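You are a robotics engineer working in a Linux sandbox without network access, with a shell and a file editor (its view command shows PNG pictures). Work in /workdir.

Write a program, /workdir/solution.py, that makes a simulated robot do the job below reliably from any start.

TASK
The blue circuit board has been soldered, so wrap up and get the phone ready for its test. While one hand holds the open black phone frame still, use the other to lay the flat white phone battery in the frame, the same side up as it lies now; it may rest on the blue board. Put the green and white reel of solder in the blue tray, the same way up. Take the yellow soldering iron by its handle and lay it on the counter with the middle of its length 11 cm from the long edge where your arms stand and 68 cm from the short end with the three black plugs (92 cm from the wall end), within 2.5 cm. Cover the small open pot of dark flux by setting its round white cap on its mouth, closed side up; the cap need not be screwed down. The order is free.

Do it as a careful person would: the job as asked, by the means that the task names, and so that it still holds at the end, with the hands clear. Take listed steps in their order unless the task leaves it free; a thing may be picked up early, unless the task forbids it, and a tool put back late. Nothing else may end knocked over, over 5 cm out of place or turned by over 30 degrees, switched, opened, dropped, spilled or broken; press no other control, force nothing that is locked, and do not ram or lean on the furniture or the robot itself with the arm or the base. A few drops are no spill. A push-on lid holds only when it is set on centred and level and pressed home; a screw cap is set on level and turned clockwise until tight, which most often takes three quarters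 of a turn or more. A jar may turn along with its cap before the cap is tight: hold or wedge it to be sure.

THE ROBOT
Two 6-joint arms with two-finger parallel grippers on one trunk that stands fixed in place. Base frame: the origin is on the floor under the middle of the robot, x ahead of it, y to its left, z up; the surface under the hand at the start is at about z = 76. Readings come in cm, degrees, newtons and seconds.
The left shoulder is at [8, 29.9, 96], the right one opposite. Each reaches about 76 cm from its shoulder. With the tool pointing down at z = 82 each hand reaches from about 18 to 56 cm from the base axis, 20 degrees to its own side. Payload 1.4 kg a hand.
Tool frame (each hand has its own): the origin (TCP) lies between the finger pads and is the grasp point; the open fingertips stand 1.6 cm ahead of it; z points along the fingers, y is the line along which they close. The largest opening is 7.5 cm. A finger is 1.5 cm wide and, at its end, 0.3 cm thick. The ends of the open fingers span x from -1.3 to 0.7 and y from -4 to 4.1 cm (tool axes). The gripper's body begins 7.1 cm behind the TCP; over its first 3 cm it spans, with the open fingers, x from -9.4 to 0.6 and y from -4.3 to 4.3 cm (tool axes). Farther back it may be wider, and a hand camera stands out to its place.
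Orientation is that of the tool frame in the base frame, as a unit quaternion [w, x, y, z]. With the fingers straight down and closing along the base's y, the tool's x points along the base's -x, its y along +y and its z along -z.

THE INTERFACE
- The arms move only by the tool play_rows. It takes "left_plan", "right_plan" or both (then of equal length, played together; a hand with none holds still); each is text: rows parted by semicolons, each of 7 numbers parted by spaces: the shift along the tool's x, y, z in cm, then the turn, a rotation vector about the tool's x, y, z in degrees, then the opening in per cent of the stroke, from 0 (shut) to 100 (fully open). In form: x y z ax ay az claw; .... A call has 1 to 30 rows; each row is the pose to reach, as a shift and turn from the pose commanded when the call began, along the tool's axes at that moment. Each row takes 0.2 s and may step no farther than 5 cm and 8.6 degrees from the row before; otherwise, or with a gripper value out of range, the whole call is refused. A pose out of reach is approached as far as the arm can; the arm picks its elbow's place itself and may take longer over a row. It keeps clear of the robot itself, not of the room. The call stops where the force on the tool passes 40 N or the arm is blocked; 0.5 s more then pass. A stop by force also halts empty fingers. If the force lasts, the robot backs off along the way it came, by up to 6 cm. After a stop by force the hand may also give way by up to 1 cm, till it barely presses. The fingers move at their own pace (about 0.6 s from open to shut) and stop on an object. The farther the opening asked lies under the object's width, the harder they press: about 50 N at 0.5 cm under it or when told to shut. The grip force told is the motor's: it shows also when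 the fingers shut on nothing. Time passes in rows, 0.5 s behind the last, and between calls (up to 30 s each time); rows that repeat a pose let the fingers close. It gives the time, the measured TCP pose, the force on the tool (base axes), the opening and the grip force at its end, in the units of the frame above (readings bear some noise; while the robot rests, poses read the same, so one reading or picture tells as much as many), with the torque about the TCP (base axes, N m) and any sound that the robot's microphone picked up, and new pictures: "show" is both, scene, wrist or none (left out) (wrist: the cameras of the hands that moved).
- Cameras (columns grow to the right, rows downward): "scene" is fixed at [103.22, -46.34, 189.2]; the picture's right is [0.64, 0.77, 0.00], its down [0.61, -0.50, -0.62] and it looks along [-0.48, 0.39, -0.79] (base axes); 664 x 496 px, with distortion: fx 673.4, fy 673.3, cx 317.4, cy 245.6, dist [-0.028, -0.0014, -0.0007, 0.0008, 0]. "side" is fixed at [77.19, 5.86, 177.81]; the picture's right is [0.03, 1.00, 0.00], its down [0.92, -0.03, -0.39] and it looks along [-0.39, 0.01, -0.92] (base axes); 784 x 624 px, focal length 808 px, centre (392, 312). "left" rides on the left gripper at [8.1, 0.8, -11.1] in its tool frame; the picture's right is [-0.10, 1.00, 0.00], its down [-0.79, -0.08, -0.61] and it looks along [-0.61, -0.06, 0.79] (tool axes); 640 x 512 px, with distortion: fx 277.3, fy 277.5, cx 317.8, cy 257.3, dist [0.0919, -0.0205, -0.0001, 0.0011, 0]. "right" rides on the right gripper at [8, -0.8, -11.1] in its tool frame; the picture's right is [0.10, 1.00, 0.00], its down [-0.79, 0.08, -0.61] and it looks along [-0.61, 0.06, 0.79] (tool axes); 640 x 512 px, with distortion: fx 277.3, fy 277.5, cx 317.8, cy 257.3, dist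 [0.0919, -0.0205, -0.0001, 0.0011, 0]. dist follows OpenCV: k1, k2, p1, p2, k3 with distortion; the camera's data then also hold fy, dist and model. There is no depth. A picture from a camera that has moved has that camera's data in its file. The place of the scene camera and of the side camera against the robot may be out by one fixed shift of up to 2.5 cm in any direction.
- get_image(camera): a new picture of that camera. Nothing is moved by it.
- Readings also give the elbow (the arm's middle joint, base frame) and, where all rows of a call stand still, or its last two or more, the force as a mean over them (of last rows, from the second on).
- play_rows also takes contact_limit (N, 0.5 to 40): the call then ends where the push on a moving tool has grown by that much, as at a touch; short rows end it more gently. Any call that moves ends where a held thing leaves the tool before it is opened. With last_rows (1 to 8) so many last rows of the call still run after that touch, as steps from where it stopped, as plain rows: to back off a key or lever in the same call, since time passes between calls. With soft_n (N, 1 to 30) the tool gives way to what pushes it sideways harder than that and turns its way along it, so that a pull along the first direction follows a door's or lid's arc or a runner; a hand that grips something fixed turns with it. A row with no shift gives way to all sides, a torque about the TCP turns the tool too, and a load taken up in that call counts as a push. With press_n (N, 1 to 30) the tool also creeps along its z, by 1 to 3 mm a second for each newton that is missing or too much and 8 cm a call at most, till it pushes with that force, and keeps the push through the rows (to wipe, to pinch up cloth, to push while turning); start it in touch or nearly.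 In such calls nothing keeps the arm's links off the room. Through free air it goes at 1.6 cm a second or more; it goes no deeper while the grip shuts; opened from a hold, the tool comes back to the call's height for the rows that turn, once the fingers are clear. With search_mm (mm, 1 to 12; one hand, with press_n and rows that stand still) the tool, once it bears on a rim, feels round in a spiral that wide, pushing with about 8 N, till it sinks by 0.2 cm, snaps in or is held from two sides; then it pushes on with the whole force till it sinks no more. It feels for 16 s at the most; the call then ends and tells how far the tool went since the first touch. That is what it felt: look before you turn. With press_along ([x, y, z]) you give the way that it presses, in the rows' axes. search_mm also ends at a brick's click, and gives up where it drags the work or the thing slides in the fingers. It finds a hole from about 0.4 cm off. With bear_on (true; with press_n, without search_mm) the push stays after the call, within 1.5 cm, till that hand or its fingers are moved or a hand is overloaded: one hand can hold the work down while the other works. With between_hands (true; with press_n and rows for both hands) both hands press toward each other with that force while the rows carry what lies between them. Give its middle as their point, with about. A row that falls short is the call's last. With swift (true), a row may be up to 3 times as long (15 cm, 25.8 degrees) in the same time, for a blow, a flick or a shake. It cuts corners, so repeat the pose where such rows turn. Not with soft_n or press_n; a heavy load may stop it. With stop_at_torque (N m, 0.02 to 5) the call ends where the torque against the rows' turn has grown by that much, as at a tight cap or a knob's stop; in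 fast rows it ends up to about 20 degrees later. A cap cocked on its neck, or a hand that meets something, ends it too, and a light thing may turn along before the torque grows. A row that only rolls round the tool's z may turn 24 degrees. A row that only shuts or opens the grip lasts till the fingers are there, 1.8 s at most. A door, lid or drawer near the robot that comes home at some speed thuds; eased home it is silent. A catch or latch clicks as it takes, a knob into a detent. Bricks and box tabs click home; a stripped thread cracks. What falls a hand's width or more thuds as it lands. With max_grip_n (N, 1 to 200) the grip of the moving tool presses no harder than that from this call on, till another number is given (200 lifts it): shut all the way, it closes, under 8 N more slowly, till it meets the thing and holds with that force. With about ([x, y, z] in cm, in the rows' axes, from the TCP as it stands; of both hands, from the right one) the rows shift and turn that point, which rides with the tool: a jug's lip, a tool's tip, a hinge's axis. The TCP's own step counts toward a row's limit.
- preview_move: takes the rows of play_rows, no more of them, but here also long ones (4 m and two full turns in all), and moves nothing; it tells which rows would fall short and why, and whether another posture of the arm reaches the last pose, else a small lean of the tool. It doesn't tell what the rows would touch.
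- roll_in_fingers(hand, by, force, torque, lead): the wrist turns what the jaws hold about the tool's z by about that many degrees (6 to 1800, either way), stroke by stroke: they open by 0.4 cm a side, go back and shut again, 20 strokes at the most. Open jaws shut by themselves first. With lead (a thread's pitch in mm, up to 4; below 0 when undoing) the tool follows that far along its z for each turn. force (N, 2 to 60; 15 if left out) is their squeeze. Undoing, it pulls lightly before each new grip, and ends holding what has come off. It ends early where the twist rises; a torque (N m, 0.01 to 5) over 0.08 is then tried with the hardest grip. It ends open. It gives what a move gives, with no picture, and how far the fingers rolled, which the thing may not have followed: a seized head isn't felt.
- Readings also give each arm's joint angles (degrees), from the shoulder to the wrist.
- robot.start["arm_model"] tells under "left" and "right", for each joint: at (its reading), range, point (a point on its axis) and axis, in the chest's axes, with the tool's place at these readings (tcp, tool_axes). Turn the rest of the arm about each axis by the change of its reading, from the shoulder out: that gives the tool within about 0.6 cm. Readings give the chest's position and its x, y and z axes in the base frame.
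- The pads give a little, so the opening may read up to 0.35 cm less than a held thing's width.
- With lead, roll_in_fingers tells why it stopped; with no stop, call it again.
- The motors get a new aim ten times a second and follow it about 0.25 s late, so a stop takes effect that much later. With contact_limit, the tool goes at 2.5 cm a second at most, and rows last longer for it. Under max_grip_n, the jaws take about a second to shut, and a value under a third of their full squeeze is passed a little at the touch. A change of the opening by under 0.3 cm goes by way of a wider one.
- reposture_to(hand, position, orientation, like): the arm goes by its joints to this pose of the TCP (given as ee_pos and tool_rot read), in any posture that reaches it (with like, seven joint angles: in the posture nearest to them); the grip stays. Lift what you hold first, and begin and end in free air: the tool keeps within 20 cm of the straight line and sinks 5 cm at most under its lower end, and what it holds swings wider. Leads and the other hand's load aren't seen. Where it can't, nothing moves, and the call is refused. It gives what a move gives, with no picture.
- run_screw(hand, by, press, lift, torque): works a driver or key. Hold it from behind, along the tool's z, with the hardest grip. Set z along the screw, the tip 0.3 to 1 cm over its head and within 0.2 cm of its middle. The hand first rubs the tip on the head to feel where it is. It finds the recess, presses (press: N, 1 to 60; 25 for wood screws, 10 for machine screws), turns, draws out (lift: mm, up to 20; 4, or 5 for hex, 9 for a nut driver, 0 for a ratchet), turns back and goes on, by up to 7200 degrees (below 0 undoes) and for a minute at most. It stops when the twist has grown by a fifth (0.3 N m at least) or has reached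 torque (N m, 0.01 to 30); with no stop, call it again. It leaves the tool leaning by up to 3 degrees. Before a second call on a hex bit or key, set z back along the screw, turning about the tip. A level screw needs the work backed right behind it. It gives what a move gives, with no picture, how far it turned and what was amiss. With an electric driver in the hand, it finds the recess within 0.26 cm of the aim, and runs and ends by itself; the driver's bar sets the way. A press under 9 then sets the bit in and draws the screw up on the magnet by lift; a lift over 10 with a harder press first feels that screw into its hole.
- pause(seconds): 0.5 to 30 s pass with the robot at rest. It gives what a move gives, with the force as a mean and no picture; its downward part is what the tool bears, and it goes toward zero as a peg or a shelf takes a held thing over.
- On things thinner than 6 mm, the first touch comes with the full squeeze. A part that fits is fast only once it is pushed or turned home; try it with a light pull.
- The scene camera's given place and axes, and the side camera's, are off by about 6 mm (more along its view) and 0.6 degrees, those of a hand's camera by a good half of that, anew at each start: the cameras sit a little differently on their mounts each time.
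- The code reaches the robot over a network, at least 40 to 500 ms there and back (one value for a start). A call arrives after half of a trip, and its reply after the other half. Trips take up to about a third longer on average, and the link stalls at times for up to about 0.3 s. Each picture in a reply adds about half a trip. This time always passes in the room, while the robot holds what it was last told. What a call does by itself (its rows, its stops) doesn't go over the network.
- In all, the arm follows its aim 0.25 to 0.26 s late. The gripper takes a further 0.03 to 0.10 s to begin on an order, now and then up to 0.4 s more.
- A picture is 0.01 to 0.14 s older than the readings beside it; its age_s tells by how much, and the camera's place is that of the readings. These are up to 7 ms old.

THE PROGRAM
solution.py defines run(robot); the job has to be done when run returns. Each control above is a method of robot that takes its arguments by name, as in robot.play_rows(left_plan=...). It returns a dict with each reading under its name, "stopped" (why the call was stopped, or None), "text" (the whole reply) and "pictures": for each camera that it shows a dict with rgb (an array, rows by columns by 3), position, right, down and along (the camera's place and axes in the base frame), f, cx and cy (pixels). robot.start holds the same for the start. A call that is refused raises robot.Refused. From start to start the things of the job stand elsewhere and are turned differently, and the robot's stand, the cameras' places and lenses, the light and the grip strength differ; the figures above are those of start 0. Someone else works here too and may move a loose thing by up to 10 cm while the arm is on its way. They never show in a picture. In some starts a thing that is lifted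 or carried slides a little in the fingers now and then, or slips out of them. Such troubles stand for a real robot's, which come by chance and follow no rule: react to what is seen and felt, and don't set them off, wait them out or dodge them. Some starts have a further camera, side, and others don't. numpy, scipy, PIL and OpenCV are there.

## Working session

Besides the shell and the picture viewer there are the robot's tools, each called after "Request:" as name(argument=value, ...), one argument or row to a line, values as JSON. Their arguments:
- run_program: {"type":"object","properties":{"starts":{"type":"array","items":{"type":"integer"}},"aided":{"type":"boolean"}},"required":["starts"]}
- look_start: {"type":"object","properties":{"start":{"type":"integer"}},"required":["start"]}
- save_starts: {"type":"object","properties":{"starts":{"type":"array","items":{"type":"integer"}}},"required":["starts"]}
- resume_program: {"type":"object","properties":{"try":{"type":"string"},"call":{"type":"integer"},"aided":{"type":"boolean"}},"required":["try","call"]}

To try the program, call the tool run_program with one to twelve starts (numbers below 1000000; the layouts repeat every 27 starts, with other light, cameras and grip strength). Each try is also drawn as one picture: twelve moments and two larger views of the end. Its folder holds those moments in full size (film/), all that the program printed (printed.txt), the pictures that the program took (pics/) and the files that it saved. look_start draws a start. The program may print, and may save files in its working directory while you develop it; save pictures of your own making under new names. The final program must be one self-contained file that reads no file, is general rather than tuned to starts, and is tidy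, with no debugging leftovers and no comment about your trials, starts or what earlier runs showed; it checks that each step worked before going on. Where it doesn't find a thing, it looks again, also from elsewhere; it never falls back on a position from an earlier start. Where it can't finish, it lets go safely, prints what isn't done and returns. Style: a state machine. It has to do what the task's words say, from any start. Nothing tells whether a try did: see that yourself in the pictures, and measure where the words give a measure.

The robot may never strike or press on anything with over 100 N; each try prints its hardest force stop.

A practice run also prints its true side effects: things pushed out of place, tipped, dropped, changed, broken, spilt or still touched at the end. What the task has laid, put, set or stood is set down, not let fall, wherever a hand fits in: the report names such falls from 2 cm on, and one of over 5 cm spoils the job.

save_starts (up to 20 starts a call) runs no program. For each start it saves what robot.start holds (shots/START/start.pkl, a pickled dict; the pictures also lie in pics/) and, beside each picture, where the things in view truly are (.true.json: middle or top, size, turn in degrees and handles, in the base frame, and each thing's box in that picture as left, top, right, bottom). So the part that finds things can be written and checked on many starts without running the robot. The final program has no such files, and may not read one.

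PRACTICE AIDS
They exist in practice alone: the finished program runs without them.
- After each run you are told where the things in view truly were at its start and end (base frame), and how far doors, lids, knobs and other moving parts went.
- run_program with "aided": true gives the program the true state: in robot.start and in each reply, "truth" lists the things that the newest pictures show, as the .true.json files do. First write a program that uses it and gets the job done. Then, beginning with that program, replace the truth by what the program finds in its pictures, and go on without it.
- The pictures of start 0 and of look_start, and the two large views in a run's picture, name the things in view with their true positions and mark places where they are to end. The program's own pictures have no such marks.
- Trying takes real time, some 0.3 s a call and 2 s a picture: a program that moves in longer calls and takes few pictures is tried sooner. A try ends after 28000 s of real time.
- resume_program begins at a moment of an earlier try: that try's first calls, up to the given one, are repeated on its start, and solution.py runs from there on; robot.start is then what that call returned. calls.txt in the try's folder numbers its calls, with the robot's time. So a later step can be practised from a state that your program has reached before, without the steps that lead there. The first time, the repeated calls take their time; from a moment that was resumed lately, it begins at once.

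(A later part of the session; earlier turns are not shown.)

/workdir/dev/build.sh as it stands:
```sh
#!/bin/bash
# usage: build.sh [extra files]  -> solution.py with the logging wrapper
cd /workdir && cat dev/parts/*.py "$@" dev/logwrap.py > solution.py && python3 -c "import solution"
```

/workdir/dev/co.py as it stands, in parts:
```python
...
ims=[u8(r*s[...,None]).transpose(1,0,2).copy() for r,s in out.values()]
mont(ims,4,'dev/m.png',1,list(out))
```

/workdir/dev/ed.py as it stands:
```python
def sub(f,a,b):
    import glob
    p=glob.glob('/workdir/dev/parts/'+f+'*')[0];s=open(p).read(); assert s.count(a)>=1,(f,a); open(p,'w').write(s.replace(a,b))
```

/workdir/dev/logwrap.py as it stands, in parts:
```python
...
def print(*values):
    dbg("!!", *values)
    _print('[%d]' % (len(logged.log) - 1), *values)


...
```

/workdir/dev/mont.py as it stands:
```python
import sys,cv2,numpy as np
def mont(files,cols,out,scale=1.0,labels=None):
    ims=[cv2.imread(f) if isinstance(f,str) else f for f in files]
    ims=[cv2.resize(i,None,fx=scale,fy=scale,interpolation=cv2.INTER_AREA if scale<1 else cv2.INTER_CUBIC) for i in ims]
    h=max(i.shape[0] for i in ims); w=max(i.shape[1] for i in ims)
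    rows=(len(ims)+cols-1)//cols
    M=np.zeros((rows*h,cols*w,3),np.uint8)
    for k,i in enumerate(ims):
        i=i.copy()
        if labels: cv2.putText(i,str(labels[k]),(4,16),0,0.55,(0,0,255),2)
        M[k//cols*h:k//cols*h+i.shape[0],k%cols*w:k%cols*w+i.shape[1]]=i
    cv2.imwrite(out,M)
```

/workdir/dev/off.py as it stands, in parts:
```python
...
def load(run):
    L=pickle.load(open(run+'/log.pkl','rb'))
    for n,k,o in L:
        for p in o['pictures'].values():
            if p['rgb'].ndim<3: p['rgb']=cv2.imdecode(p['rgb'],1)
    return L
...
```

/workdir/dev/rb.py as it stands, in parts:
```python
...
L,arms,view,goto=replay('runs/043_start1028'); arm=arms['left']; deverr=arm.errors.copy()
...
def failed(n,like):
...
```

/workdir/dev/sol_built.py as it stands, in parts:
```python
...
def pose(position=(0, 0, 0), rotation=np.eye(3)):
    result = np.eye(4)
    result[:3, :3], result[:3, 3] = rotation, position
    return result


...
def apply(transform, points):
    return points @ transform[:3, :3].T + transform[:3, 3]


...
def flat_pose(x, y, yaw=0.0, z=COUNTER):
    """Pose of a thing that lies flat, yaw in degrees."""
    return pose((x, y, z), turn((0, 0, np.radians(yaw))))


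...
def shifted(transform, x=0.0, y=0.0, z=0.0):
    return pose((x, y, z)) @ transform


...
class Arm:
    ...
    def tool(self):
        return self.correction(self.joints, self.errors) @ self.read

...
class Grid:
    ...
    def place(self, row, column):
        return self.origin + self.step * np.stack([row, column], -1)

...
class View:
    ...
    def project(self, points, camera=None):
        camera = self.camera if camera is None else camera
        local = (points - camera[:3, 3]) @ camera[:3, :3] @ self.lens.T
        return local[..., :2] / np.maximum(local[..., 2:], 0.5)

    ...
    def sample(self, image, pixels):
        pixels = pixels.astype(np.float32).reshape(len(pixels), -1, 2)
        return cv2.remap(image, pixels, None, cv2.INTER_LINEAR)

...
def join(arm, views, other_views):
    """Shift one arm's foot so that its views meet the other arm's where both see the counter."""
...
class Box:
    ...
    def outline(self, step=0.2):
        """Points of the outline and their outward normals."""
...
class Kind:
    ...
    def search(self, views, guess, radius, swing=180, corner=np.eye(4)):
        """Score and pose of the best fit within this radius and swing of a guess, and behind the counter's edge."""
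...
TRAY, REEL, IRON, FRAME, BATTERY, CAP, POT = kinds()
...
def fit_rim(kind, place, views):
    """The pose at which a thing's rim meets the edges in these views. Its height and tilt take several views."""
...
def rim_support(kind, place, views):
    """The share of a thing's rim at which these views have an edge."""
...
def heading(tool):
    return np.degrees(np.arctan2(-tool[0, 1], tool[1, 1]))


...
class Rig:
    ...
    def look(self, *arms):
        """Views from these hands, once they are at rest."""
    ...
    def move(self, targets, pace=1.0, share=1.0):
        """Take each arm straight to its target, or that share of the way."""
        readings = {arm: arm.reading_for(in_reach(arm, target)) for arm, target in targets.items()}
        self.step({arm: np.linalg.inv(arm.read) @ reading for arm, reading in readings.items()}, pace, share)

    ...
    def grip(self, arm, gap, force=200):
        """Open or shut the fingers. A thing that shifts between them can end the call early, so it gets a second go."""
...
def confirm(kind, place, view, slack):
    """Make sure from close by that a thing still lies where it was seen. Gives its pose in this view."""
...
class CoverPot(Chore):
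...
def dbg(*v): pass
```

```bash
cd /workdir && cat > dev/aim6.py <<'EOF'
import sys; sys.path.insert(0,'dev')
from off import *
D=pickle.load(open('dev/aim5.pkl','rb'))
def err(d,cap,tool=None):
    inh=np.linalg.inv(d['tg'] if tool is None else tool)@pose(cap+(0,0,.475)); inh[1,3]=0
    e=d['pot'][:3,3]+(0,0,2.35)-d['tp']-((d['tcar']@inh)[:3,3]-d['tc'])
    y=d['tcar'][:3,1]; x=np.cross(y,(0,0,1)); return np.array((e@x,e@y,e[2]))
def show(name,E):
    E=np.array(E); print(name.ljust(22),'mean',E.mean(0),'sd',E.std(0).round(3).tolist(),'min',E.min(0),'max',E.max(0))
if __name__=='__main__':
    show('overhead',[err(d,d['cap'][:3,3]) for d in D])
    show('overhead, pre-grip',[err(d,d['cap'][:3,3],d['tpre']) for d in D])
    fw=lambda d:np.cross(d['tg'][:3,1],(0,0,1))
    print('hand slide',np.sort([(d['tg']-d['tpre'])[:3,3]@fw(d) for d in D]))
    print('cap slide',np.sort([(d['tcg']-d['tcpre'])@fw(d) for d in D]))
    F=[fit_rim(CAP,d['cap'],[d['vg']]) for d in D]
    show('fit_rim',[err(d,f[:3,3]) for d,f in zip(D,F)]); print(np.sort([rim_support(CAP,f,[d['vg']]) for d,f in zip(D,F)]))
    S_=[CAP.search([d['vg']],d['cap'],1.2) for d in D]
    show('search',[err(d,f[1][:3,3]) for d,f in zip(D,S_)]); print(np.sort([s[0] for s in S_]))
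    A=[CAP.search([d['va']],d['cap'],0.6) for d in D]
    show('approach view',[err(d,f[1][:3,3]) for d,f in zip(D,A)])
    print(np.sort([err(d,f[1][:3,3])[0] for d,f in zip(D,S_)]))
EOF
python3 dev/aim6.py
```

```text
overhead               mean [ 0.07 -0.05 -0.04] sd [0.083, 0.059, 0.071] min [-0.13 -0.18 -0.31] max [0.29 0.09 0.13]
overhead, pre-grip     mean [-0.16 -0.05 -0.05] sd [0.179, 0.059, 0.07] min [-0.74 -0.18 -0.33] max [0.17 0.09 0.1 ]
hand slide [0.01 0.01 0.03 0.03 0.04 0.05 0.05 0.06 0.07 0.07 0.07 0.07 0.07 0.08 0.08 0.08 0.09 0.09 0.1  0.1  0.11 0.11 0.11 0.11 0.11 0.11 0.11 0.12 0.12 0.12 0.13 0.13 0.14 0.15 0.15 0.16 0.16 0.16 0.16 0.17 0.17 0.19 0.2
 0.2  0.21 0.21 0.22 0.23 0.23 0.23 0.24 0.24 0.25 0.26 0.26 0.28 0.28 0.28 0.31 0.31 0.32 0.33 0.34 0.35 0.36 0.39 0.5  0.55 0.55 0.61 0.62 0.64 0.65 0.73]
cap slide [-0.03 -0.03 -0.03 -0.03 -0.01 -0.01 -0.   -0.    0.    0.    0.    0.    0.    0.    0.    0.    0.    0.    0.    0.    0.    0.    0.    0.    0.    0.    0.    0.    0.    0.    0.    0.    0.    0.    0.    0.
  0.    0.    0.    0.    0.    0.    0.01  0.01  0.01  0.01  0.01  0.03  0.03  0.03  0.03  0.03  0.04  0.05  0.05  0.05  0.05  0.05  0.05  0.05  0.05  0.05  0.06  0.08  0.09  0.1   0.1   0.1   0.1   0.2   0.2   0.2
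  0.3   0.3 ]
fit_rim                mean [-0.   -0.05 -0.04] sd [0.105, 0.059, 0.071] min [-0.24 -0.18 -0.31] max [0.26 0.09 0.13]
[0.13 0.16 0.16 0.18 0.2  0.2  0.2  0.22 0.22 0.22 0.22 0.22 0.25 0.25 0.25 0.25 0.25 0.25 0.25 0.25 0.25 0.25 0.25 0.25 0.25 0.27 0.27 0.27 0.27 0.27 0.27 0.27 0.27 0.27 0.27 0.27 0.27 0.27 0.27 0.27 0.27 0.27 0.29
 0.29 0.29 0.29 0.31 0.31 0.33 0.33 0.36 0.36 0.38 0.38 0.38 0.4  0.4  0.4  0.4  0.4  0.42 0.42 0.42 0.45 0.45 0.45 0.47 0.47 0.49 0.49 0.49 0.49 0.49 0.51]
search                 mean [ 0.29 -0.05 -0.04] sd [1.632, 0.059, 0.08] min [-1.47 -0.18 -0.31] max [7.94 0.09 0.16]
[0.01 0.02 0.02 0.02 0.03 0.03 0.03 0.03 0.03 0.03 0.03 0.03 0.03 0.03 0.03 0.03 0.03 0.03 0.04 0.04 0.04 0.04 0.04 0.04 0.04 0.04 0.04 0.04 0.04 0.04 0.04 0.04 0.04 0.04 0.04 0.04 0.04 0.04 0.05 0.05 0.05 0.05 0.05
 0.05 0.05 0.05 0.05 0.05 0.05 0.05 0.05 0.05 0.05 0.05 0.05 0.05 0.05 0.05 0.05 0.06 0.06 0.06 0.06 0.06 0.06 0.06 0.06 0.06 0.06 0.07 0.07 0.08 0.08 0.09]
approach view          mean [-0.08 -0.05 -0.05] sd [0.102, 0.059, 0.07] min [-0.3  -0.18 -0.31] max [0.25 0.09 0.13]
[-1.47 -1.36 -1.35 -1.19 -1.16 -1.08 -0.93 -0.91 -0.89 -0.85 -0.64 -0.49 -0.24 -0.13 -0.12 -0.12 -0.1  -0.09 -0.07 -0.06 -0.06 -0.05 -0.05 -0.04 -0.04 -0.04 -0.04 -0.03 -0.03 -0.02 -0.02 -0.02 -0.01 -0.   -0.   -0.
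  0.    0.02  0.02  0.03  0.03  0.04  0.05  0.05  0.07  0.08  0.09  0.1   0.13  0.15  0.15  0.18  0.18  0.2   0.25  0.26  0.26  0.31  0.44  0.44  0.55  0.59  0.59  0.61  0.64  0.69  0.73  0.74  0.78  0.98  1.07  7.57
  7.89  7.94]
```

```bash
cd /workdir && python3 - <<'EOF'
import glob,re,numpy as np
np.set_printoptions(precision=2,suppress=True,linewidth=200)
vec=lambda s:np.array([float(v) for v in s.split()])
for kind in ('cap','battery'):
    R=[]
    for f in sorted(glob.glob('runs/01[5-9]_*/trace.txt')+glob.glob('runs/02[0-5]_*/trace.txt')+glob.glob('runs/04[013]_*/trace.txt')):
        tr=open(f).read()
        for m in re.finditer(r'lag (\S+) ang \S+\n\S+    height (\S+)\n(?:.*regrip\n)?\S+    gap \S+\n\S+ lift %s\n\S+ +rise \[(.*?)\]\n\S+ +rise \[(.*?)\]'%kind,tr):
            R.append([float(m[1]),float(m[2]),vec(m[3])[2],vec(m[4])[2]])
    R=np.array(R); print(kind,len(R)); print(' cols: lag, contact height, rise1, rise2'); print(np.percentile(R,[0,5,25,50,75,95,100],axis=0))
EOF
cat > solution.py <<'EOF'
import numpy as np
from scipy.spatial.transform import Rotation
def run(robot):
    def say(n, r):
        t = {x["name"]: x for x in robot.get_image(camera="left")["truth"]}["white flux pot cap"]
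        print(n, r["left_ee_pos"], r["left_finger_gap"], r["left_wrist_force"], t["centre"], t["tilt"])
    s = robot.start
    w, *v = s["left_tool_rot"]
    up = Rotation.from_quat([*v, w]).inv().apply([0, 0, 0.6])
    o = 100 * 5.25 / 7.5
    say("start", s)
    say("eased", robot.play_rows(left_plan=f"{up[0]:.3f} {up[1]:.3f} {up[2]:.3f} 0 0 0 {o:.1f}"))
    say("gripped", robot.play_rows(left_plan="; ".join(["0 0 0 0 0 0 0"] * 3), max_grip_n=15))
EOF
```

```text
cap 74
 cols: lag, contact height, rise1, rise2
[[ 0.55 -0.34  0.    0.01]
 [ 0.55 -0.29  0.02  0.03]
 [ 0.57 -0.17  0.04  0.07]
 [ 0.71 -0.06  0.05  0.09]
 [ 0.78 -0.    0.06  0.13]
 [ 0.82  0.15  0.09  0.15]
 [ 0.85  0.25  0.1   0.16]]
battery 75
 cols: lag, contact height, rise1, rise2
[[ 0.55 -0.44  0.    0.02]
 [ 0.56 -0.35  0.01  0.04]
 [ 0.57 -0.2   0.03  0.07]
 [ 0.67 -0.1   0.05  0.1 ]
 [ 0.77  0.01  0.07  0.12]
 [ 0.82  0.16  0.09  0.16]
 [ 0.85  0.26  0.11  0.18]]
```

Request:
resume_program(
  try="042_start1028",
  call=200,
  aided=true,
)

```text
start 1028: the program ran to its end; ended at 359 s after 5 calls; force stops 0; side effects: flux pot/cap is still touched; picture: runs/047_start1028/film.png
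truly, at the start (base frame, cm): phone frame middle [49.5, 13.5, 76.3], turned -92.0 degrees; white phone battery middle [47.5, 26.1, 76.3], turned 16.0 degrees; solder reel middle [46.7, -42.7, 77.5], turned -72.0 degrees; blue parts tray top [45.5, -17.0, 76.3], turned -90.0 degrees; yellow soldering iron middle [58.3, 5.1, 77.1], turned 121.0 degrees; repair counter top [54.0, 18.0, 76.0], turned -90.0 degrees; white flux pot cap middle [44.8, 39.0, 76.5], turned -90.0 degrees; small flux pot middle [57.2, 28.1, 78.3], turned 16.0 degrees; blue parts tray middle [45.5, -17.0, 76.8], turned -90.0 degrees; blue circuit board middle [50.1, 14.9, 76.4], turned -94.0 degrees; yellow cord middle [46.9, 34.0, 76.7]; tiny port board middle [54.3, 16.3, 76.1], turned -90.0 degrees; metal shield plate middle [55.2, -12.5, 76.5], turned -128.0 degrees; black speaker module middle [58.5, 21.8, 76.2], turned -77.0 degrees; glass screen guard middle [56.7, -12.0, 76.1], turned -151.0 degrees; green precision screwdriver middle [53.0, 38.2, 76.6], turned -25.0 degrees
truly, at the end (base frame, cm): phone frame middle [49.7, 13.7, 76.3], turned -91.0 degrees; white phone battery middle [49.7, 15.0, 76.7], turned -91.0 degrees; solder reel middle [44.6, -17.1, 77.9], turned -72.0 degrees; blue parts tray top [45.5, -17.0, 76.3], turned -90.0 degrees; yellow soldering iron middle [51.2, -3.3, 77.1], turned -173.0 degrees; repair counter top [54.0, 18.0, 76.0], turned -90.0 degrees; white flux pot cap middle [44.9, 38.9, 76.5], turned -89.0 degrees; small flux pot middle [57.2, 28.1, 78.3], turned 16.0 degrees; yellow cord middle [47.6, 34.8, 76.7]; green precision screwdriver middle [53.0, 38.2, 76.6], turned -25.0 degrees; cream cord middle [51.6, 47.5, 77.4]; long black lead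 middle [55.5, 42.5, 76.8]; thin black wire middle [57.8, 38.2, 76.2]; burnt flux crumb middle [53.2, 28.2, 76.1], turned -90.0 degrees; grey adapter middle [56.8, 46.6, 78.8], turned -106.0 degrees; short black wire middle [58.8, 41.1, 76.2]
start [44.32, 38.54, 77.23] 5.29 [-6.6, -1.3, 7.5] [44.8, 39.0, 76.5] 0
eased [44.32, 38.57, 77.26] 5.29 [-3.4, -0.9, 5.2] [44.8, 39.0, 76.5] 0
gripped [44.76, 38.75, 77.25] 3.39 [-0.3, -0.3, 2.6] [44.9, 38.9, 76.5] 0
```

```bash
cd /workdir && cp solution.py dev/probe2.py && cp dev/bak/b20/solution_final.py solution.py
```

```text
(no output)
```

```bash
cd /workdir && cat > dev/aim7.py <<'EOF'
import sys; sys.path.insert(0,'dev')
from aim6 import *
fw=lambda t:np.cross(t[:3,1],(0,0,1))
def remeasure(place,view,tool,shifts=(-0.4,0,0.4,0.8)):
    fits=[fit_rim(CAP,shifted(place,*s*fw(tool)),[view]) for s in shifts]
    sup=[rim_support(CAP,f,[view]) for f in fits]
    return fits[int(np.argmax(sup))],max(sup),fits,sup
if __name__=='__main__':
    C=np.array([np.linalg.inv(d['tcar'])[:3,:3]@(d['tc']+d['pot'][:3,3]+(0,0,2.35)-d['tp']-d['tcar'][:3,3])-np.linalg.inv(d['tg'])[:3,:3]@(d['tcg']+d['pot'][:3,3]+(0,0,2.35)-d['tp']-d['tg'][:3,3]) for d in D])
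    show('in hand, carry-grasp',C)
    R=[remeasure(d['cap'],d['vg'],d['tg']) for d in D]
    E=np.array([err(d,r[0][:3,3]) for d,r in zip(D,R)]); show('4 guesses',E); print(np.sort(E[:,0]))
    for b in (-0.6,-0.3,0.3):
        R2=[remeasure(shifted(d['cap'],*b*fw(d['tg'])),d['vg'],d['tg']) for d in D]
        show('prior off %.1f'%b,[err(d,r[0][:3,3]) for d,r in zip(D,R2)])
    E0=np.array([err(d,d['cap'][:3,3]) for d in D]); print('corr',np.corrcoef(E0[:,0],E[:,0])[0,1]); show('mean of both',(E+E0)/2); print(np.sort(E[:,0]-E0[:,0]))
    tiles=[]
    for i in np.argsort(-np.abs(E[:,0]))[:6]:
        d=D[i]; v=d['vg']; im=u8(v.rgb); im[v.clear==0]//=2; c=v.project(d['cap'][:3,3]+(0,0,.5)).astype(int)
        im=cv2.resize(im[c[1]-40:c[1]+40,c[0]-53:c[0]+53],None,fx=4,fy=4,interpolation=cv2.INTER_CUBIC)
        for p,col in((d['cap'],(0,255,0)),(R[i][0],(0,0,255))):
            for q in v.project(apply(p,np.c_[CAP.body.outline(.4)[0],np.full(len(CAP.body.outline(.4)[0]),.87)])): cv2.circle(im,tuple(((q-c+(53,40)+.5)*4).astype(int)),1,col,-1)
        cv2.putText(im,'%s %.2f'%(d['run'][5:],E[i,0]),(3,14),0,.5,(0,255,255)); tiles.append(im)
    cv2.imwrite('dev/m.png',np.vstack([np.hstack(tiles[:3]),np.hstack(tiles[3:])]))
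EOF
python3 dev/aim7.py
```

```text
in hand, carry-grasp   mean [0.15 0.06 0.05] sd [0.086, 0.137, 0.084] min [-0.02 -0.28 -0.16] max [0.35 0.45 0.3 ]
4 guesses              mean [ 0.03 -0.05 -0.04] sd [0.324, 0.059, 0.072] min [-1.45 -0.18 -0.31] max [0.9  0.09 0.12]
[-1.45 -0.95 -0.55 -0.24 -0.19 -0.17 -0.16 -0.16 -0.15 -0.15 -0.14 -0.14 -0.13 -0.12 -0.12 -0.1  -0.09 -0.08 -0.07 -0.06 -0.06 -0.06 -0.05 -0.05 -0.05 -0.04 -0.04 -0.04 -0.03 -0.03 -0.03 -0.03 -0.03 -0.02 -0.02 -0.02
 -0.02 -0.01 -0.01 -0.   -0.    0.    0.01  0.02  0.02  0.03  0.04  0.04  0.05  0.05  0.05  0.07  0.07  0.08  0.09  0.11  0.13  0.14  0.15  0.15  0.17  0.18  0.18  0.2   0.26  0.26  0.26  0.59  0.63  0.63  0.69  0.77
  0.83  0.9 ]
prior off -0.6         mean [ 0.31 -0.05 -0.04] sd [0.432, 0.059, 0.073] min [-0.19 -0.18 -0.31] max [1.27 0.09 0.15]
prior off -0.3         mean [ 0.19 -0.05 -0.04] sd [0.357, 0.059, 0.072] min [-0.23 -0.18 -0.31] max [1.11 0.09 0.15]
prior off 0.3          mean [-0.08 -0.05 -0.05] sd [0.362, 0.059, 0.071] min [-1.55 -0.18 -0.31] max [0.74 0.09 0.1 ]
corr 0.45715568240728377
mean of both           mean [ 0.05 -0.05 -0.04] sd [0.185, 0.059, 0.071] min [-0.75 -0.18 -0.31] max [0.57 0.09 0.13]
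[-1.41 -0.92 -0.61 -0.43 -0.28 -0.28 -0.23 -0.23 -0.22 -0.22 -0.19 -0.19 -0.17 -0.17 -0.17 -0.15 -0.14 -0.14 -0.14 -0.14 -0.12 -0.12 -0.12 -0.11 -0.1  -0.1  -0.1  -0.08 -0.07 -0.07 -0.07 -0.07 -0.06 -0.06 -0.06 -0.06
 -0.06 -0.05 -0.05 -0.05 -0.05 -0.05 -0.05 -0.03 -0.03 -0.03 -0.02 -0.02 -0.01 -0.01 -0.   -0.   -0.    0.    0.02  0.04  0.05  0.06  0.07  0.07  0.08  0.1   0.12  0.13  0.13  0.15  0.17  0.49  0.55  0.56  0.57  0.61
  0.62  0.64]
```

View /workdir/dev/m.png

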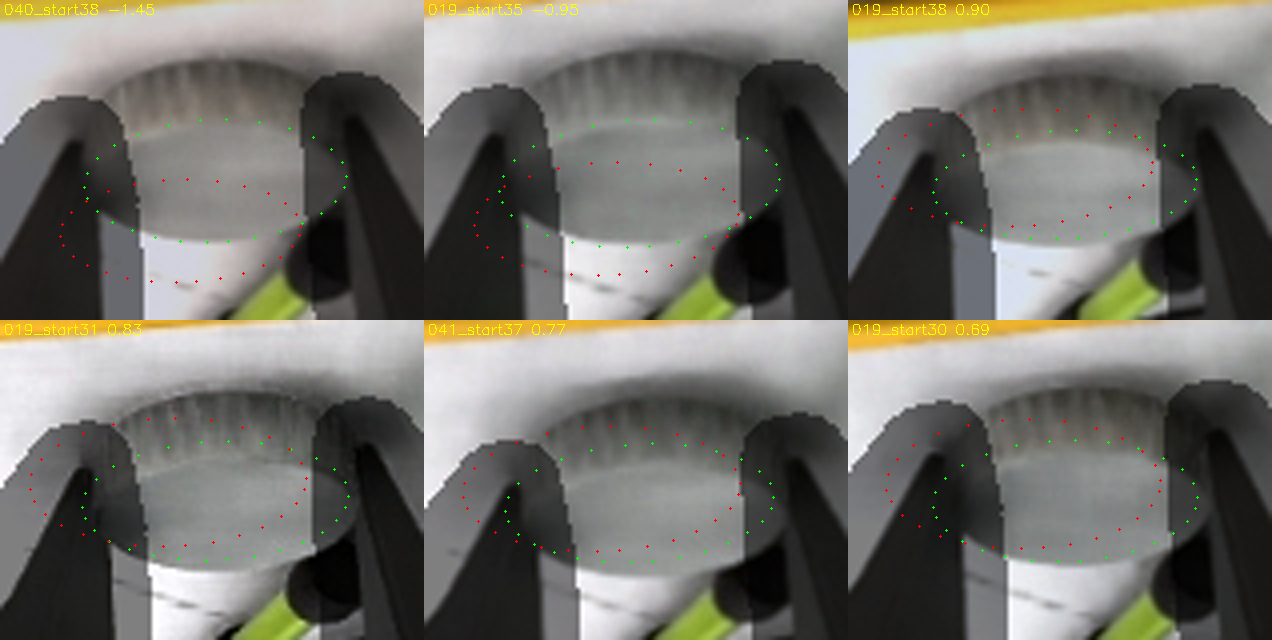

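```bash
cd /workdir && cat > dev/aim8.py <<'EOF'
import sys; sys.path.insert(0,'dev')
from aim6 import *
fw=lambda t:np.cross(t[:3,1],(0,0,1))
def profile(place,view,tool,w=(1,1,1),d=0.1,top=0.9,foot=0.0,arc=36):
    shifts=np.arange(-0.8,1.2,0.02)
    seat=flat_pose(*place[:2,3],heading(tool),place[2,3])
    a=np.radians(np.arange(-arc,arc+1,3)); ring=np.c_[np.cos(a),np.sin(a),0*a]
    def shade(radius,z):
        pts=apply(seat,radius*ring+(0,0,z)+shifts[:,None,None]*(1,0,0))
        return np.log(view.sample(view.rgb,view.project(pts)).mean(2)+0.05)
    r=CAP.body.half[0]
    near=(shade(-r+1.5*d,top)-shade(-r,top-d)).mean(1)
    base=(shade(-r-1.5*d,foot)-shade(-r,foot+d)).mean(1)
    far=np.abs(shade(r+1.5*d,top)-shade(r-1.5*d,top)).mean(1)
    return shifts,near,base,far
if __name__=='__main__':
    E0=np.array([err(d,d['cap'][:3,3]) for d in D]); show('overhead',E0)
    P=[profile(d['cap'],d['vg'],d['tg']) for d in D]
    for name,f in dict(near=lambda n,b,f:n,base=lambda n,b,f:b,far=lambda n,b,f:f,nb=lambda n,b,f:n+b,all=lambda n,b,f:n+b+f,nbf3=lambda n,b,f:n+b+.3*f,prod=lambda n,b,f:np.maximum(n,0)*np.maximum(b,0)).items():
        s=np.array([p[0][f(*p[1:]).argmax()] for p in P])
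        E=np.array([err(d,d['cap'][:3,3]+x*fw(d['tg'])) for d,x in zip(D,s)]); show(name,E); print('      shift',np.percentile(s,[0,5,25,50,75,95,100]))
        if name=='nb':
            true=np.array([(d['tcg']-d['tcpre'])@fw(d['tg']) for d in D]); k=np.argsort(-true)[:6]; print('      true',true[k],'seen',s[k]); print('      peak',np.percentile([f(*p[1:]).max() for p in P],[0,5,50,100]))
            for k in (.3,.5,.7): show('   blend %.1f'%k,E0+k*(E-E0))
EOF
python3 dev/aim8.py; sed -n '1,/^goto(204)/p' dev/rb.py | grep -v '^goto(204)\|^print' > dev/rb2.py; cat >> dev/rb2.py <<'EOF'
from aim8 import profile
v=failed(235,204); p=profile(flat_pose(45.54,39.41,0,76),v,arm.tool)
print('failed try: near',p[0][p[1].argmax()],'base',p[0][p[2].argmax()],'far',p[0][p[3].argmax()],'nb',p[0][(p[1]+p[2]).argmax()],(p[1]+p[2]).max())
EOF
python3 dev/rb2.py
```

```text
overhead               mean [ 0.07 -0.05 -0.04] sd [0.083, 0.059, 0.071] min [-0.13 -0.18 -0.31] max [0.29 0.09 0.13]
near                   mean [ 0.17 -0.05 -0.04] sd [0.242, 0.059, 0.072] min [-0.15 -0.18 -0.31] max [1.05 0.09 0.13]
      shift [-0.8  -0.77 -0.16 -0.06  0.02  0.14  0.36]
base                   mean [ 0.06 -0.05 -0.04] sd [0.121, 0.059, 0.071] min [-0.14 -0.18 -0.31] max [0.53 0.09 0.13]
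      shift [-0.4  -0.14 -0.06  0.    0.08  0.21  0.28]
far                    mean [ 0.03 -0.05 -0.04] sd [0.164, 0.059, 0.07] min [-0.45 -0.18 -0.31] max [0.33 0.09 0.13]
      shift [-0.3  -0.2  -0.11  0.02  0.16  0.39  0.74]
nb                     mean [ 0.07 -0.05 -0.04] sd [0.098, 0.059, 0.071] min [-0.12 -0.18 -0.31] max [0.3  0.09 0.13]
      shift [-0.2  -0.16 -0.08 -0.02  0.06  0.19  0.38]
      true [0.3 0.3 0.2 0.2 0.2 0.1] seen [0.38 0.26 0.14 0.26 0.16 0.12]
      peak [0.46 0.52 0.59 0.71]
   blend 0.3           mean [ 0.07 -0.05 -0.04] sd [0.072, 0.059, 0.071] min [-0.13 -0.18 -0.31] max [0.23 0.09 0.13]
   blend 0.5           mean [ 0.07 -0.05 -0.04] sd [0.072, 0.059, 0.071] min [-0.12 -0.18 -0.31] max [0.22 0.09 0.13]
   blend 0.7           mean [ 0.07 -0.05 -0.04] sd [0.079, 0.059, 0.071] min [-0.12 -0.18 -0.31] max [0.26 0.09 0.13]
all                    mean [ 0.05 -0.05 -0.04] sd [0.115, 0.059, 0.07] min [-0.16 -0.18 -0.31] max [0.31 0.09 0.13]
      shift [-0.22 -0.16 -0.08  0.02  0.1   0.26  0.42]
nbf3                   mean [ 0.06 -0.05 -0.04] sd [0.1, 0.059, 0.07] min [-0.12 -0.18 -0.31] max [0.3  0.09 0.13]
      shift [-0.18 -0.16 -0.08  0.    0.06  0.21  0.38]
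prod                   mean [ 0.08 -0.05 -0.04] sd [0.099, 0.059, 0.071] min [-0.11 -0.18 -0.31] max [0.32 0.09 0.13]
      shift [-0.22 -0.18 -0.08 -0.02  0.04  0.18  0.38]
failed try: near 0.5800000000000012 base 0.7400000000000013 far 0.44000000000000106 nb 0.6600000000000013 0.31805748
```

```bash
cd /workdir && python3 - <<'EOF'
import sys; sys.path.insert(0,'dev')
from ed import sub
sub('70','''    def check_target(self, view):
        """Make sure, with the thing held over its target, that the target is still there."""
''','''    def gripped(self, place, view):
        """Pose of the thing just after the fingers have closed on it."""
        return place

    def check_target(self, view):
        """Make sure, with the thing held over its target, that the target is still there."""
''')
sub('70','''    def check_target(self, view):
        confirm(POT, self.places[POT], view, 0.8)
''','''    def gripped(self, place, view):
        """Closing fingers can drag the cap along. Its near wall shows as a dark band between its top and the counter."""
        ahead, shifts = flat_pose(0, 0, heading(view.tool))[:3, 0], np.arange(-0.8, 1.2, 0.02)
        near = np.array([flat_pose(0, 0, heading(view.tool) + yaw)[:3, 0] for yaw in range(144, 217, 3)])
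        middles, contrast = place[:3, 3] + shifts[:, None, None] * ahead, 0
        for outward, z, sign in ((-0.15, 0.9, 1), (0, 0.8, -1), (0, 0.1, -1), (0.15, 0, 1)):
            pixels = view.project(middles + near * (CAP.body.half[0] + outward) + (0, 0, z))
            contrast = contrast + sign * np.log(view.sample(view.rgb, pixels).mean(2) + 0.05).mean(1)
        dbg("   dragged", shifts[contrast.argmax()], contrast.max())  # DBG
        trust = 0.7 * (contrast.max() > 0.2)
        return shifted(place, *trust * shifts[contrast.argmax()] * ahead)

    def check_target(self, view):
        confirm(POT, self.places[POT], view, 0.8)
''')
sub('70','''        rig.grip(arm, 0, chore.force)
        self.views = rig.look(arm)
''','''        if not chore.hover:
            rig.move({arm: shifted(arm.tool, z=0.9)})  # only eases off: pressed fingertips would skid as they close
            dbg("      eased", arm.tool[2, 3] - plan.pick[2, 3] - height)  # DBG
        before = arm.tool  # DBG
        rig.grip(arm, 0, chore.force)
        view, = rig.look(arm)
        dbg("      skid", (arm.tool - before)[:3, 3])  # DBG
''')
sub('70','''        self.in_hand = np.linalg.inv(arm.tool) @ plan.place
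        self.in_hand[1, 3] -= apply(self.in_hand, np.array([0, 0, chore.kind.height / 2]))[1]  # the fingers centre it
''','''        aside = apply(np.linalg.inv(arm.tool) @ plan.place, np.array([0, 0, chore.kind.height / 2]))[1]
        centred = shifted(plan.place, *-aside * arm.tool[:3, 1])  # by the fingers
        self.in_hand = np.linalg.inv(arm.tool) @ chore.gripped(centred, view)
''')
EOF
cat > dev/aim9.py <<'EOF'
import sys; sys.path.insert(0,'dev')
from aim6 import *
def g(place,view,tool):
    aside=apply(np.linalg.inv(tool)@place,np.array([0,0,.475]))[1]
    return CoverPot.gripped(None,shifted(place,*-aside*tool[:3,1]),view)
fw=lambda t:np.cross(t[:3,1],(0,0,1))
if __name__=='__main__':
    for b in (0,-0.7,0.4): show('prior off %.1f'%b,[err(d,g(shifted(d['cap'],*b*fw(d['tg'])),d['vg'],d['tg'])[:3,3]) for d in D])
EOF
python3 dev/aim9.py; cat >> dev/rb2.py <<'EOF'
from aim9 import g
p=g(flat_pose(45.54,39.41,0,76),v,arm.tool); print('in hand',(np.linalg.inv(arm.tool)@p)[:3,3],'true about 0.39 -0.2 1.93')
EOF
python3 dev/rb2.py | tail -1; cat dev/parts/*.py | grep -v DBG | awk 'length>120'; dev/build.sh && echo built
```

```text
prior off 0.0          mean [ 0.07 -0.05 -0.04] sd [0.078, 0.059, 0.071] min [-0.12 -0.18 -0.31] max [0.26 0.09 0.13]
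prior off -0.7         mean [ 0.28 -0.05 -0.04] sd [0.078, 0.059, 0.071] min [ 0.09 -0.18 -0.31] max [0.47 0.09 0.14]
prior off 0.4          mean [-0.05 -0.05 -0.05] sd [0.078, 0.059, 0.071] min [-0.24 -0.18 -0.31] max [0.14 0.09 0.13]
in hand [0.56 0.01 1.92] true about 0.39 -0.2 1.93
        """Closing fingers can drag the cap along. Its near wall shows as a dark band between its top and the counter."""
built
```

```bash
cd /workdir && python3 - <<'EOF'
import sys; sys.path.insert(0,'dev')
from ed import sub
sub('70','Its near wall shows as a dark band between its top and the counter.','Its near wall is a dark band between its top and the counter.')
sub('70','trust = 0.7 * (contrast.max() > 0.2)','trust = 0.8 * (contrast.max() > 0.2)')
EOF
python3 dev/aim9.py | head -2; cat dev/parts/*.py | grep -v DBG | awk 'length>120'; mkdir -p dev/bak/b21 && cp dev/parts/*.py dev/bak/b21/; dev/build.sh && echo built
```

```text
prior off 0.0          mean [ 0.07 -0.05 -0.04] sd [0.083, 0.059, 0.071] min [-0.12 -0.18 -0.31] max [0.27 0.09 0.13]
prior off -0.7         mean [ 0.21 -0.05 -0.04] sd [0.083, 0.059, 0.071] min [ 0.02 -0.18 -0.31] max [0.41 0.09 0.13]
built
```

Request:
run_program(
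  starts=[1028,1026,37,38,1033,1025],
  aided=true,
)

```text
start 1028: the program ran to its end; ended at 549 s after 290 calls; force stops 0; side effects: none; picture: runs/048_start1028/film.png
truly, at the start (base frame, cm): phone frame middle [49.5, 13.5, 76.3], turned -92.0 degrees; white phone battery middle [47.5, 26.1, 76.3], turned 16.0 degrees; solder reel middle [46.7, -42.7, 77.5], turned -72.0 degrees; blue parts tray top [45.5, -17.0, 76.3], turned -90.0 degrees; yellow soldering iron middle [58.3, 5.1, 77.1], turned 121.0 degrees; repair counter top [54.0, 18.0, 76.0], turned -90.0 degrees; white flux pot cap middle [44.8, 39.0, 76.5], turned -90.0 degrees; small flux pot middle [57.2, 28.1, 78.3], turned 16.0 degrees; blue parts tray middle [45.5, -17.0, 76.8], turned -90.0 degrees; blue circuit board middle [50.1, 14.9, 76.4], turned -94.0 degrees; yellow cord middle [46.9, 34.0, 76.7]; tiny port board middle [54.3, 16.3, 76.1], turned -90.0 degrees; metal shield plate middle [55.2, -12.5, 76.5], turned -128.0 degrees; black speaker module middle [58.5, 21.8, 76.2], turned -77.0 degrees; glass screen guard middle [56.7, -12.0, 76.1], turned -151.0 degrees; green precision screwdriver middle [53.0, 38.2, 76.6], turned -25.0 degrees
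truly, at the end (base frame, cm): phone frame middle [49.8, 13.9, 76.3], turned -91.0 degrees; white phone battery middle [49.7, 15.2, 76.7], turned -91.0 degrees; solder reel middle [44.8, -17.3, 77.9], turned -65.0 degrees; blue parts tray top [45.5, -17.0, 76.3], turned -90.0 degrees; yellow soldering iron middle [51.1, -3.3, 77.1], turned -173.0 degrees; repair counter top [54.0, 18.0, 76.0], turned -90.0 degrees; white flux pot cap middle [57.5, 27.6, 80.7], turned -109.0 degrees; small flux pot middle [57.5, 27.6, 78.3], turned 17.0 degrees; yellow cord middle [47.6, 34.8, 76.7]; green precision screwdriver middle [53.0, 38.2, 76.6], turned -25.0 degrees; burnt flux crumb middle [53.2, 28.2, 76.1], turned -90.0 degrees; cream cord middle [51.6, 47.5, 77.4]; long black lead middle [55.5, 42.5, 76.8]; blue parts tray middle [45.5, -17.0, 76.8], turned -90.0 degrees; grey adapter middle [56.8, 46.6, 78.8], turned -106.0 degrees; thin black wire middle [57.8, 38.2, 76.2]
truly, parts that move: warmer key slides from 0 (shut) to 2 (open) mm: -0 at the start, -0 to -0 on the way, -0 at the end; top steel drawer slides from 0 (shut) to 465 (open) mm: 0 at the start, 0 to 0 on the way, 0 at the end
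[74] approach: the reel is no longer where it was

start 1026: the program ran to its end; ended at 406 s after 257 calls; force stops 0; side effects: none; picture: runs/048_start1026/film.png
truly, at the start (base frame, cm): phone frame middle [49.5, 18.5, 76.3], turned -92.0 degrees; white phone battery middle [45.3, 33.0, 76.3], turned 71.0 degrees; solder reel middle [52.3, -28.6, 77.5], turned 61.0 degrees; blue parts tray top [45.5, -12.0, 76.3], turned -90.0 degrees; yellow soldering iron middle [58.3, 10.1, 77.1], turned 121.0 degrees; repair counter top [54.0, 23.0, 76.0], turned -90.0 degrees; white flux pot cap middle [44.8, 44.0, 76.5], turned -90.0 degrees; small flux pot middle [55.6, 32.9, 78.3], turned -78.0 degrees; blue parts tray middle [45.5, -12.0, 76.8], turned -90.0 degrees; blue circuit board middle [50.1, 19.9, 76.4], turned -94.0 degrees; yellow cord middle [46.9, 39.0, 76.7]; tiny port board middle [54.3, 21.3, 76.1], turned -90.0 degrees; metal shield plate middle [55.2, -7.5, 76.5], turned -128.0 degrees; black speaker module middle [58.5, 26.8, 76.2], turned -77.0 degrees; green precision screwdriver middle [53.0, 43.2, 76.6], turned -25.0 degrees; glass screen guard middle [56.7, -7.0, 76.1], turned -151.0 degrees
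truly, at the end (base frame, cm): phone frame middle [49.5, 19.1, 76.3], turned -89.0 degrees; white phone battery middle [49.4, 19.9, 76.7], turned -90.0 degrees; solder reel middle [47.2, -12.3, 77.9], turned 63.0 degrees; blue parts tray top [45.5, -12.0, 76.3], turned -90.0 degrees; yellow soldering iron middle [51.0, 1.2, 77.1], turned -170.0 degrees; repair counter top [54.0, 23.0, 76.0], turned -90.0 degrees; white flux pot cap middle [55.6, 32.3, 80.7], turned -90.0 degrees; small flux pot middle [55.6, 32.3, 78.3], turned -78.0 degrees; yellow cord middle [47.6, 39.8, 76.7]; burnt flux crumb middle [53.2, 33.2, 76.1], turned -90.0 degrees; green precision screwdriver middle [53.0, 43.2, 76.6], turned -25.0 degrees; blue circuit board middle [50.1, 20.5, 76.4], turned -93.0 degrees; tiny port board middle [54.5, 21.4, 76.1], turned -91.0 degrees; cream cord middle [51.6, 52.5, 77.4]; black speaker module middle [58.5, 26.8, 76.2], turned -77.0 degrees; long black lead middle [55.5, 47.5, 76.8]
truly, parts that move: warmer key slides from 0 (shut) to 2 (open) mm: -0 at the start, -0 to -0 on the way, -0 at the end

start 37: the program ran to its end; ended at 469 s after 299 calls; force stops 0; side effects: none; picture: runs/048_start37/film.png
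truly, at the start (base frame, cm): phone frame middle [54.5, 13.5, 76.3], turned -92.0 degrees; white phone battery middle [50.2, 27.2, 76.5], turned 53.0 degrees; solder reel middle [58.3, -43.2, 77.5], turned -157.0 degrees; blue parts tray top [50.5, -17.0, 76.3], turned -90.0 degrees; yellow soldering iron middle [63.3, 5.1, 77.1], turned 121.0 degrees; repair counter top [59.0, 18.0, 76.0], turned -90.0 degrees; white flux pot cap middle [49.8, 39.0, 76.5], turned -90.0 degrees; small flux pot middle [63.6, 28.8, 78.3], turned 115.0 degrees; blue parts tray middle [50.5, -17.0, 76.8], turned -90.0 degrees; blue circuit board middle [55.1, 14.9, 76.4], turned -94.0 degrees; yellow cord middle [51.9, 34.0, 76.7]; tiny port board middle [59.3, 16.3, 76.1], turned -90.0 degrees; metal shield plate middle [60.2, -12.5, 76.5], turned -128.0 degrees; black speaker module middle [63.5, 21.8, 76.2], turned -77.0 degrees; green precision screwdriver middle [58.0, 38.2, 76.6], turned -25.0 degrees; glass screen guard middle [61.7, -12.0, 76.1], turned -151.0 degrees
truly, at the end (base frame, cm): phone frame middle [54.8, 13.7, 76.3], turned -91.0 degrees; white phone battery middle [55.0, 15.2, 76.7], turned -91.0 degrees; solder reel middle [50.6, -15.6, 77.9], turned -161.0 degrees; blue parts tray top [50.5, -17.0, 76.3], turned -90.0 degrees; yellow soldering iron middle [56.0, -3.2, 77.1], turned 179.0 degrees; repair counter top [59.0, 18.0, 76.0], turned -90.0 degrees; white flux pot cap middle [63.6, 28.5, 80.7], turned -99.0 degrees; small flux pot middle [63.6, 28.5, 78.3], turned 114.0 degrees; yellow cord middle [52.3, 34.4, 76.7]; green precision screwdriver middle [58.0, 38.2, 76.6], turned -25.0 degrees; blue parts tray middle [50.5, -17.0, 76.8], turned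 -90.0 degrees; burnt flux crumb middle [58.2, 28.2, 76.1], turned -90.0 degrees; cream cord middle [56.6, 47.5, 77.4]; black usb plug middle [50.9, 54.2, 76.3], turned 116.0 degrees; long black lead middle [60.5, 42.5, 76.8]; grey adapter middle [61.8, 46.6, 78.8], turned -106.0 degrees
truly, parts that move: warmer key slides from 0 (shut) to 2 (open) mm: -0 at the start, -0 to -0 on the way, -0 at the end; top steel drawer slides from 0 (shut) to 465 (open) mm: 0 at the start, 0 to 0 on the way, 0 at the end
[79] approach: the reel is no longer where it was
[157] grasp: the fingers did not close on the battery

start 38: the program ran to its end; ended at 522 s after 323 calls; force stops 0; side effects: flux pot/cap was dropped, not set down; picture: runs/048_start38/film.png
truly, at the start (base frame, cm): phone frame middle [54.5, 13.5, 76.3], turned -92.0 degrees; white phone battery middle [52.1, 28.0, 76.3], turned -166.0 degrees; solder reel middle [59.9, -42.1, 77.5], turned 33.0 degrees; blue parts tray top [50.5, -17.0, 76.3], turned -90.0 degrees; yellow soldering iron middle [63.3, 5.1, 77.1], turned 121.0 degrees; repair counter top [59.0, 18.0, 76.0], turned -90.0 degrees; white flux pot cap middle [49.8, 39.0, 76.5], turned -90.0 degrees; small flux pot middle [61.6, 28.2, 78.3], turned 33.0 degrees; blue parts tray middle [50.5, -17.0, 76.8], turned -90.0 degrees; blue circuit board middle [55.1, 14.9, 76.4], turned -94.0 degrees; yellow cord middle [51.9, 34.0, 76.7]; tiny port board middle [59.3, 16.3, 76.1], turned -90.0 degrees; metal shield plate middle [60.2, -12.5, 76.5], turned -128.0 degrees; glass screen guard middle [61.7, -12.0, 76.1], turned -151.0 degrees; black speaker module middle [63.5, 21.8, 76.2], turned -77.0 degrees; black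 back cover middle [62.4, -12.1, 76.3], turned -128.0 degrees
truly, at the end (base frame, cm): phone frame middle [54.9, 14.0, 76.3], turned -88.0 degrees; white phone battery middle [54.4, 14.8, 76.7], turned 90.0 degrees; solder reel middle [51.6, -17.7, 77.9], turned 34.0 degrees; blue parts tray top [50.5, -17.0, 76.3], turned -90.0 degrees; yellow soldering iron middle [56.5, -2.9, 77.1], turned -175.0 degrees; repair counter top [59.0, 18.0, 76.0], turned -90.0 degrees; white flux pot cap middle [67.9, 26.9, 76.5], turned -83.0 degrees; small flux pot middle [61.6, 28.2, 78.3], turned 33.0 degrees; yellow cord middle [52.6, 34.8, 76.7]; blue parts tray middle [50.5, -17.0, 76.8], turned -90.0 degrees; green precision screwdriver middle [58.0, 38.2, 76.6], turned -25.0 degrees; burnt flux crumb middle [58.2, 28.2, 76.1], turned -90.0 degrees; cream cord middle [56.6, 47.5, 77.4]; black usb plug middle [50.9, 54.2, 76.3], turned 116.0 degrees; long black lead middle [60.5, 42.5, 76.8]; blue circuit board middle [55.5, 15.4, 76.4], turned -91.0 degrees
truly, parts that move: warmer key slides from 0 (shut) to 2 (open) mm: -0 at the start, -0 to -0 on the way, -0 at the end; top steel drawer slides from 0 (shut) to 465 (open) mm: 0 at the start, 0 to 0 on the way, 0 at the end
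[323] Not done: cover the flux pot with its cap

start 1033: the program ran to its end; ended at 413 s after 276 calls; force stops 0; side effects: none; picture: runs/048_start1033/film.png
truly, at the start (base frame, cm): phone frame middle [49.5, 18.4, 76.3], turned -92.0 degrees; white phone battery middle [47.4, 27.9, 76.6], turned 169.0 degrees; solder reel middle [49.1, -25.1, 77.5], turned 83.0 degrees; blue parts tray top [45.5, -12.0, 76.3], turned -90.0 degrees; yellow soldering iron middle [58.3, 10.1, 77.1], turned 121.0 degrees; repair counter top [54.0, 23.0, 76.0], turned -90.0 degrees; white flux pot cap middle [44.8, 44.0, 76.5], turned -90.0 degrees; small flux pot middle [55.1, 37.0, 78.3], turned 73.0 degrees; blue parts tray middle [45.5, -12.0, 76.8], turned -90.0 degrees; blue circuit board middle [50.1, 19.9, 76.4], turned -94.0 degrees; tiny port board middle [54.3, 21.3, 76.1], turned -90.0 degrees; yellow cord middle [46.9, 39.0, 76.7]; metal shield plate middle [55.2, -7.5, 76.5], turned -128.0 degrees; glass screen guard middle [56.7, -7.0, 76.1], turned -151.0 degrees; black back cover middle [57.4, -7.1, 76.3], turned -128.0 degrees; black speaker module middle [58.5, 26.8, 76.2], turned -77.0 degrees
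truly, at the end (base frame, cm): phone frame middle [49.8, 19.2, 76.3], turned -89.0 degrees; white phone battery middle [50.0, 20.0, 76.7], turned 89.0 degrees; solder reel middle [47.4, -11.4, 77.9], turned 88.0 degrees; blue parts tray top [45.4, -12.0, 76.3], turned -91.0 degrees; yellow soldering iron middle [51.9, 0.7, 77.1], turned -172.0 degrees; repair counter top [54.0, 23.0, 76.0], turned -90.0 degrees; white flux pot cap middle [55.1, 37.0, 80.7], turned -71.0 degrees; small flux pot middle [55.1, 37.0, 78.3], turned 73.0 degrees; yellow cord middle [47.6, 39.7, 76.7]; burnt flux crumb middle [53.2, 33.2, 76.1], turned -90.0 degrees; green precision screwdriver middle [53.0, 43.2, 76.6], turned -25.0 degrees; blue circuit board middle [50.5, 20.6, 76.4], turned -92.0 degrees; tiny port board middle [54.7, 21.4, 76.1], turned -91.0 degrees; black speaker module middle [58.5, 26.8, 76.2], turned -77.0 degrees; long black lead middle [55.5, 47.5, 76.8]; cream cord middle [51.6, 52.5, 77.4]
truly, parts that move: warmer key slides from 0 (shut) to 2 (open) mm: -0 at the start, -0 to -0 on the way, -0 at the end
[91] carry: a move was stopped: stopped in row 6 (right hand): the held thing left the tool; the commanded pose is now the measured one

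start 1025: the program ran to its end; ended at 424 s after 288 calls; force stops 0; side effects: none; picture: runs/048_start1025/film.png
truly, at the start (base frame, cm): phone frame middle [49.5, 13.5, 76.3], turned -92.0 degrees; white phone battery middle [45.4, 26.3, 76.3], turned 36.0 degrees; solder reel middle [44.5, -36.0, 77.5], turned -35.0 degrees; blue parts tray top [45.5, -17.0, 76.3], turned -90.0 degrees; yellow soldering iron middle [58.3, 5.1, 77.1], turned 121.0 degrees; repair counter top [54.0, 18.0, 76.0], turned -90.0 degrees; white flux pot cap middle [44.8, 39.0, 76.5], turned -90.0 degrees; small flux pot middle [58.2, 30.9, 78.3], turned 129.0 degrees; blue parts tray middle [45.5, -17.0, 76.8], turned -90.0 degrees; blue circuit board middle [50.1, 14.9, 76.4], turned -94.0 degrees; yellow cord middle [46.9, 34.0, 76.7]; tiny port board middle [54.3, 16.3, 76.1], turned -90.0 degrees; metal shield plate middle [55.2, -12.5, 76.5], turned -128.0 degrees; green precision screwdriver middle [53.0, 38.2, 76.6], turned -25.0 degrees; black speaker module middle [58.5, 21.8, 76.2], turned -77.0 degrees; glass screen guard middle [56.7, -12.0, 76.1], turned -151.0 degrees
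truly, at the end (base frame, cm): phone frame middle [49.8, 14.2, 76.3], turned -89.0 degrees; white phone battery middle [49.9, 15.1, 76.7], turned -88.0 degrees; solder reel middle [45.1, -18.1, 77.9], turned -27.0 degrees; blue parts tray top [45.5, -17.0, 76.3], turned -90.0 degrees; yellow soldering iron middle [51.5, -3.5, 77.1], turned -170.0 degrees; repair counter top [54.0, 18.0, 76.0], turned -90.0 degrees; white flux pot cap middle [58.1, 30.5, 80.7], turned -91.0 degrees; small flux pot middle [58.1, 30.5, 78.3], turned 129.0 degrees; yellow cord middle [47.5, 34.8, 76.7]; green precision screwdriver middle [53.0, 38.2, 76.6], turned -25.0 degrees; burnt flux crumb middle [53.2, 28.2, 76.1], turned -90.0 degrees; cream cord middle [51.6, 47.5, 77.4]; blue parts tray middle [45.5, -17.0, 76.8], turned -90.0 degrees; long black lead middle [55.5, 42.5, 76.8]; grey adapter middle [56.8, 46.6, 78.8], turned -106.0 degrees; thin black wire middle [57.8, 38.2, 76.2]
truly, parts that move: warmer key slides from 0 (shut) to 2 (open) mm: -0 at the start, -0 to -0 on the way, -0 at the end
[141] hold: a move was stopped: stopped in row 3 (left hand): the held thing left the tool; the commanded pose is now the measured one
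```

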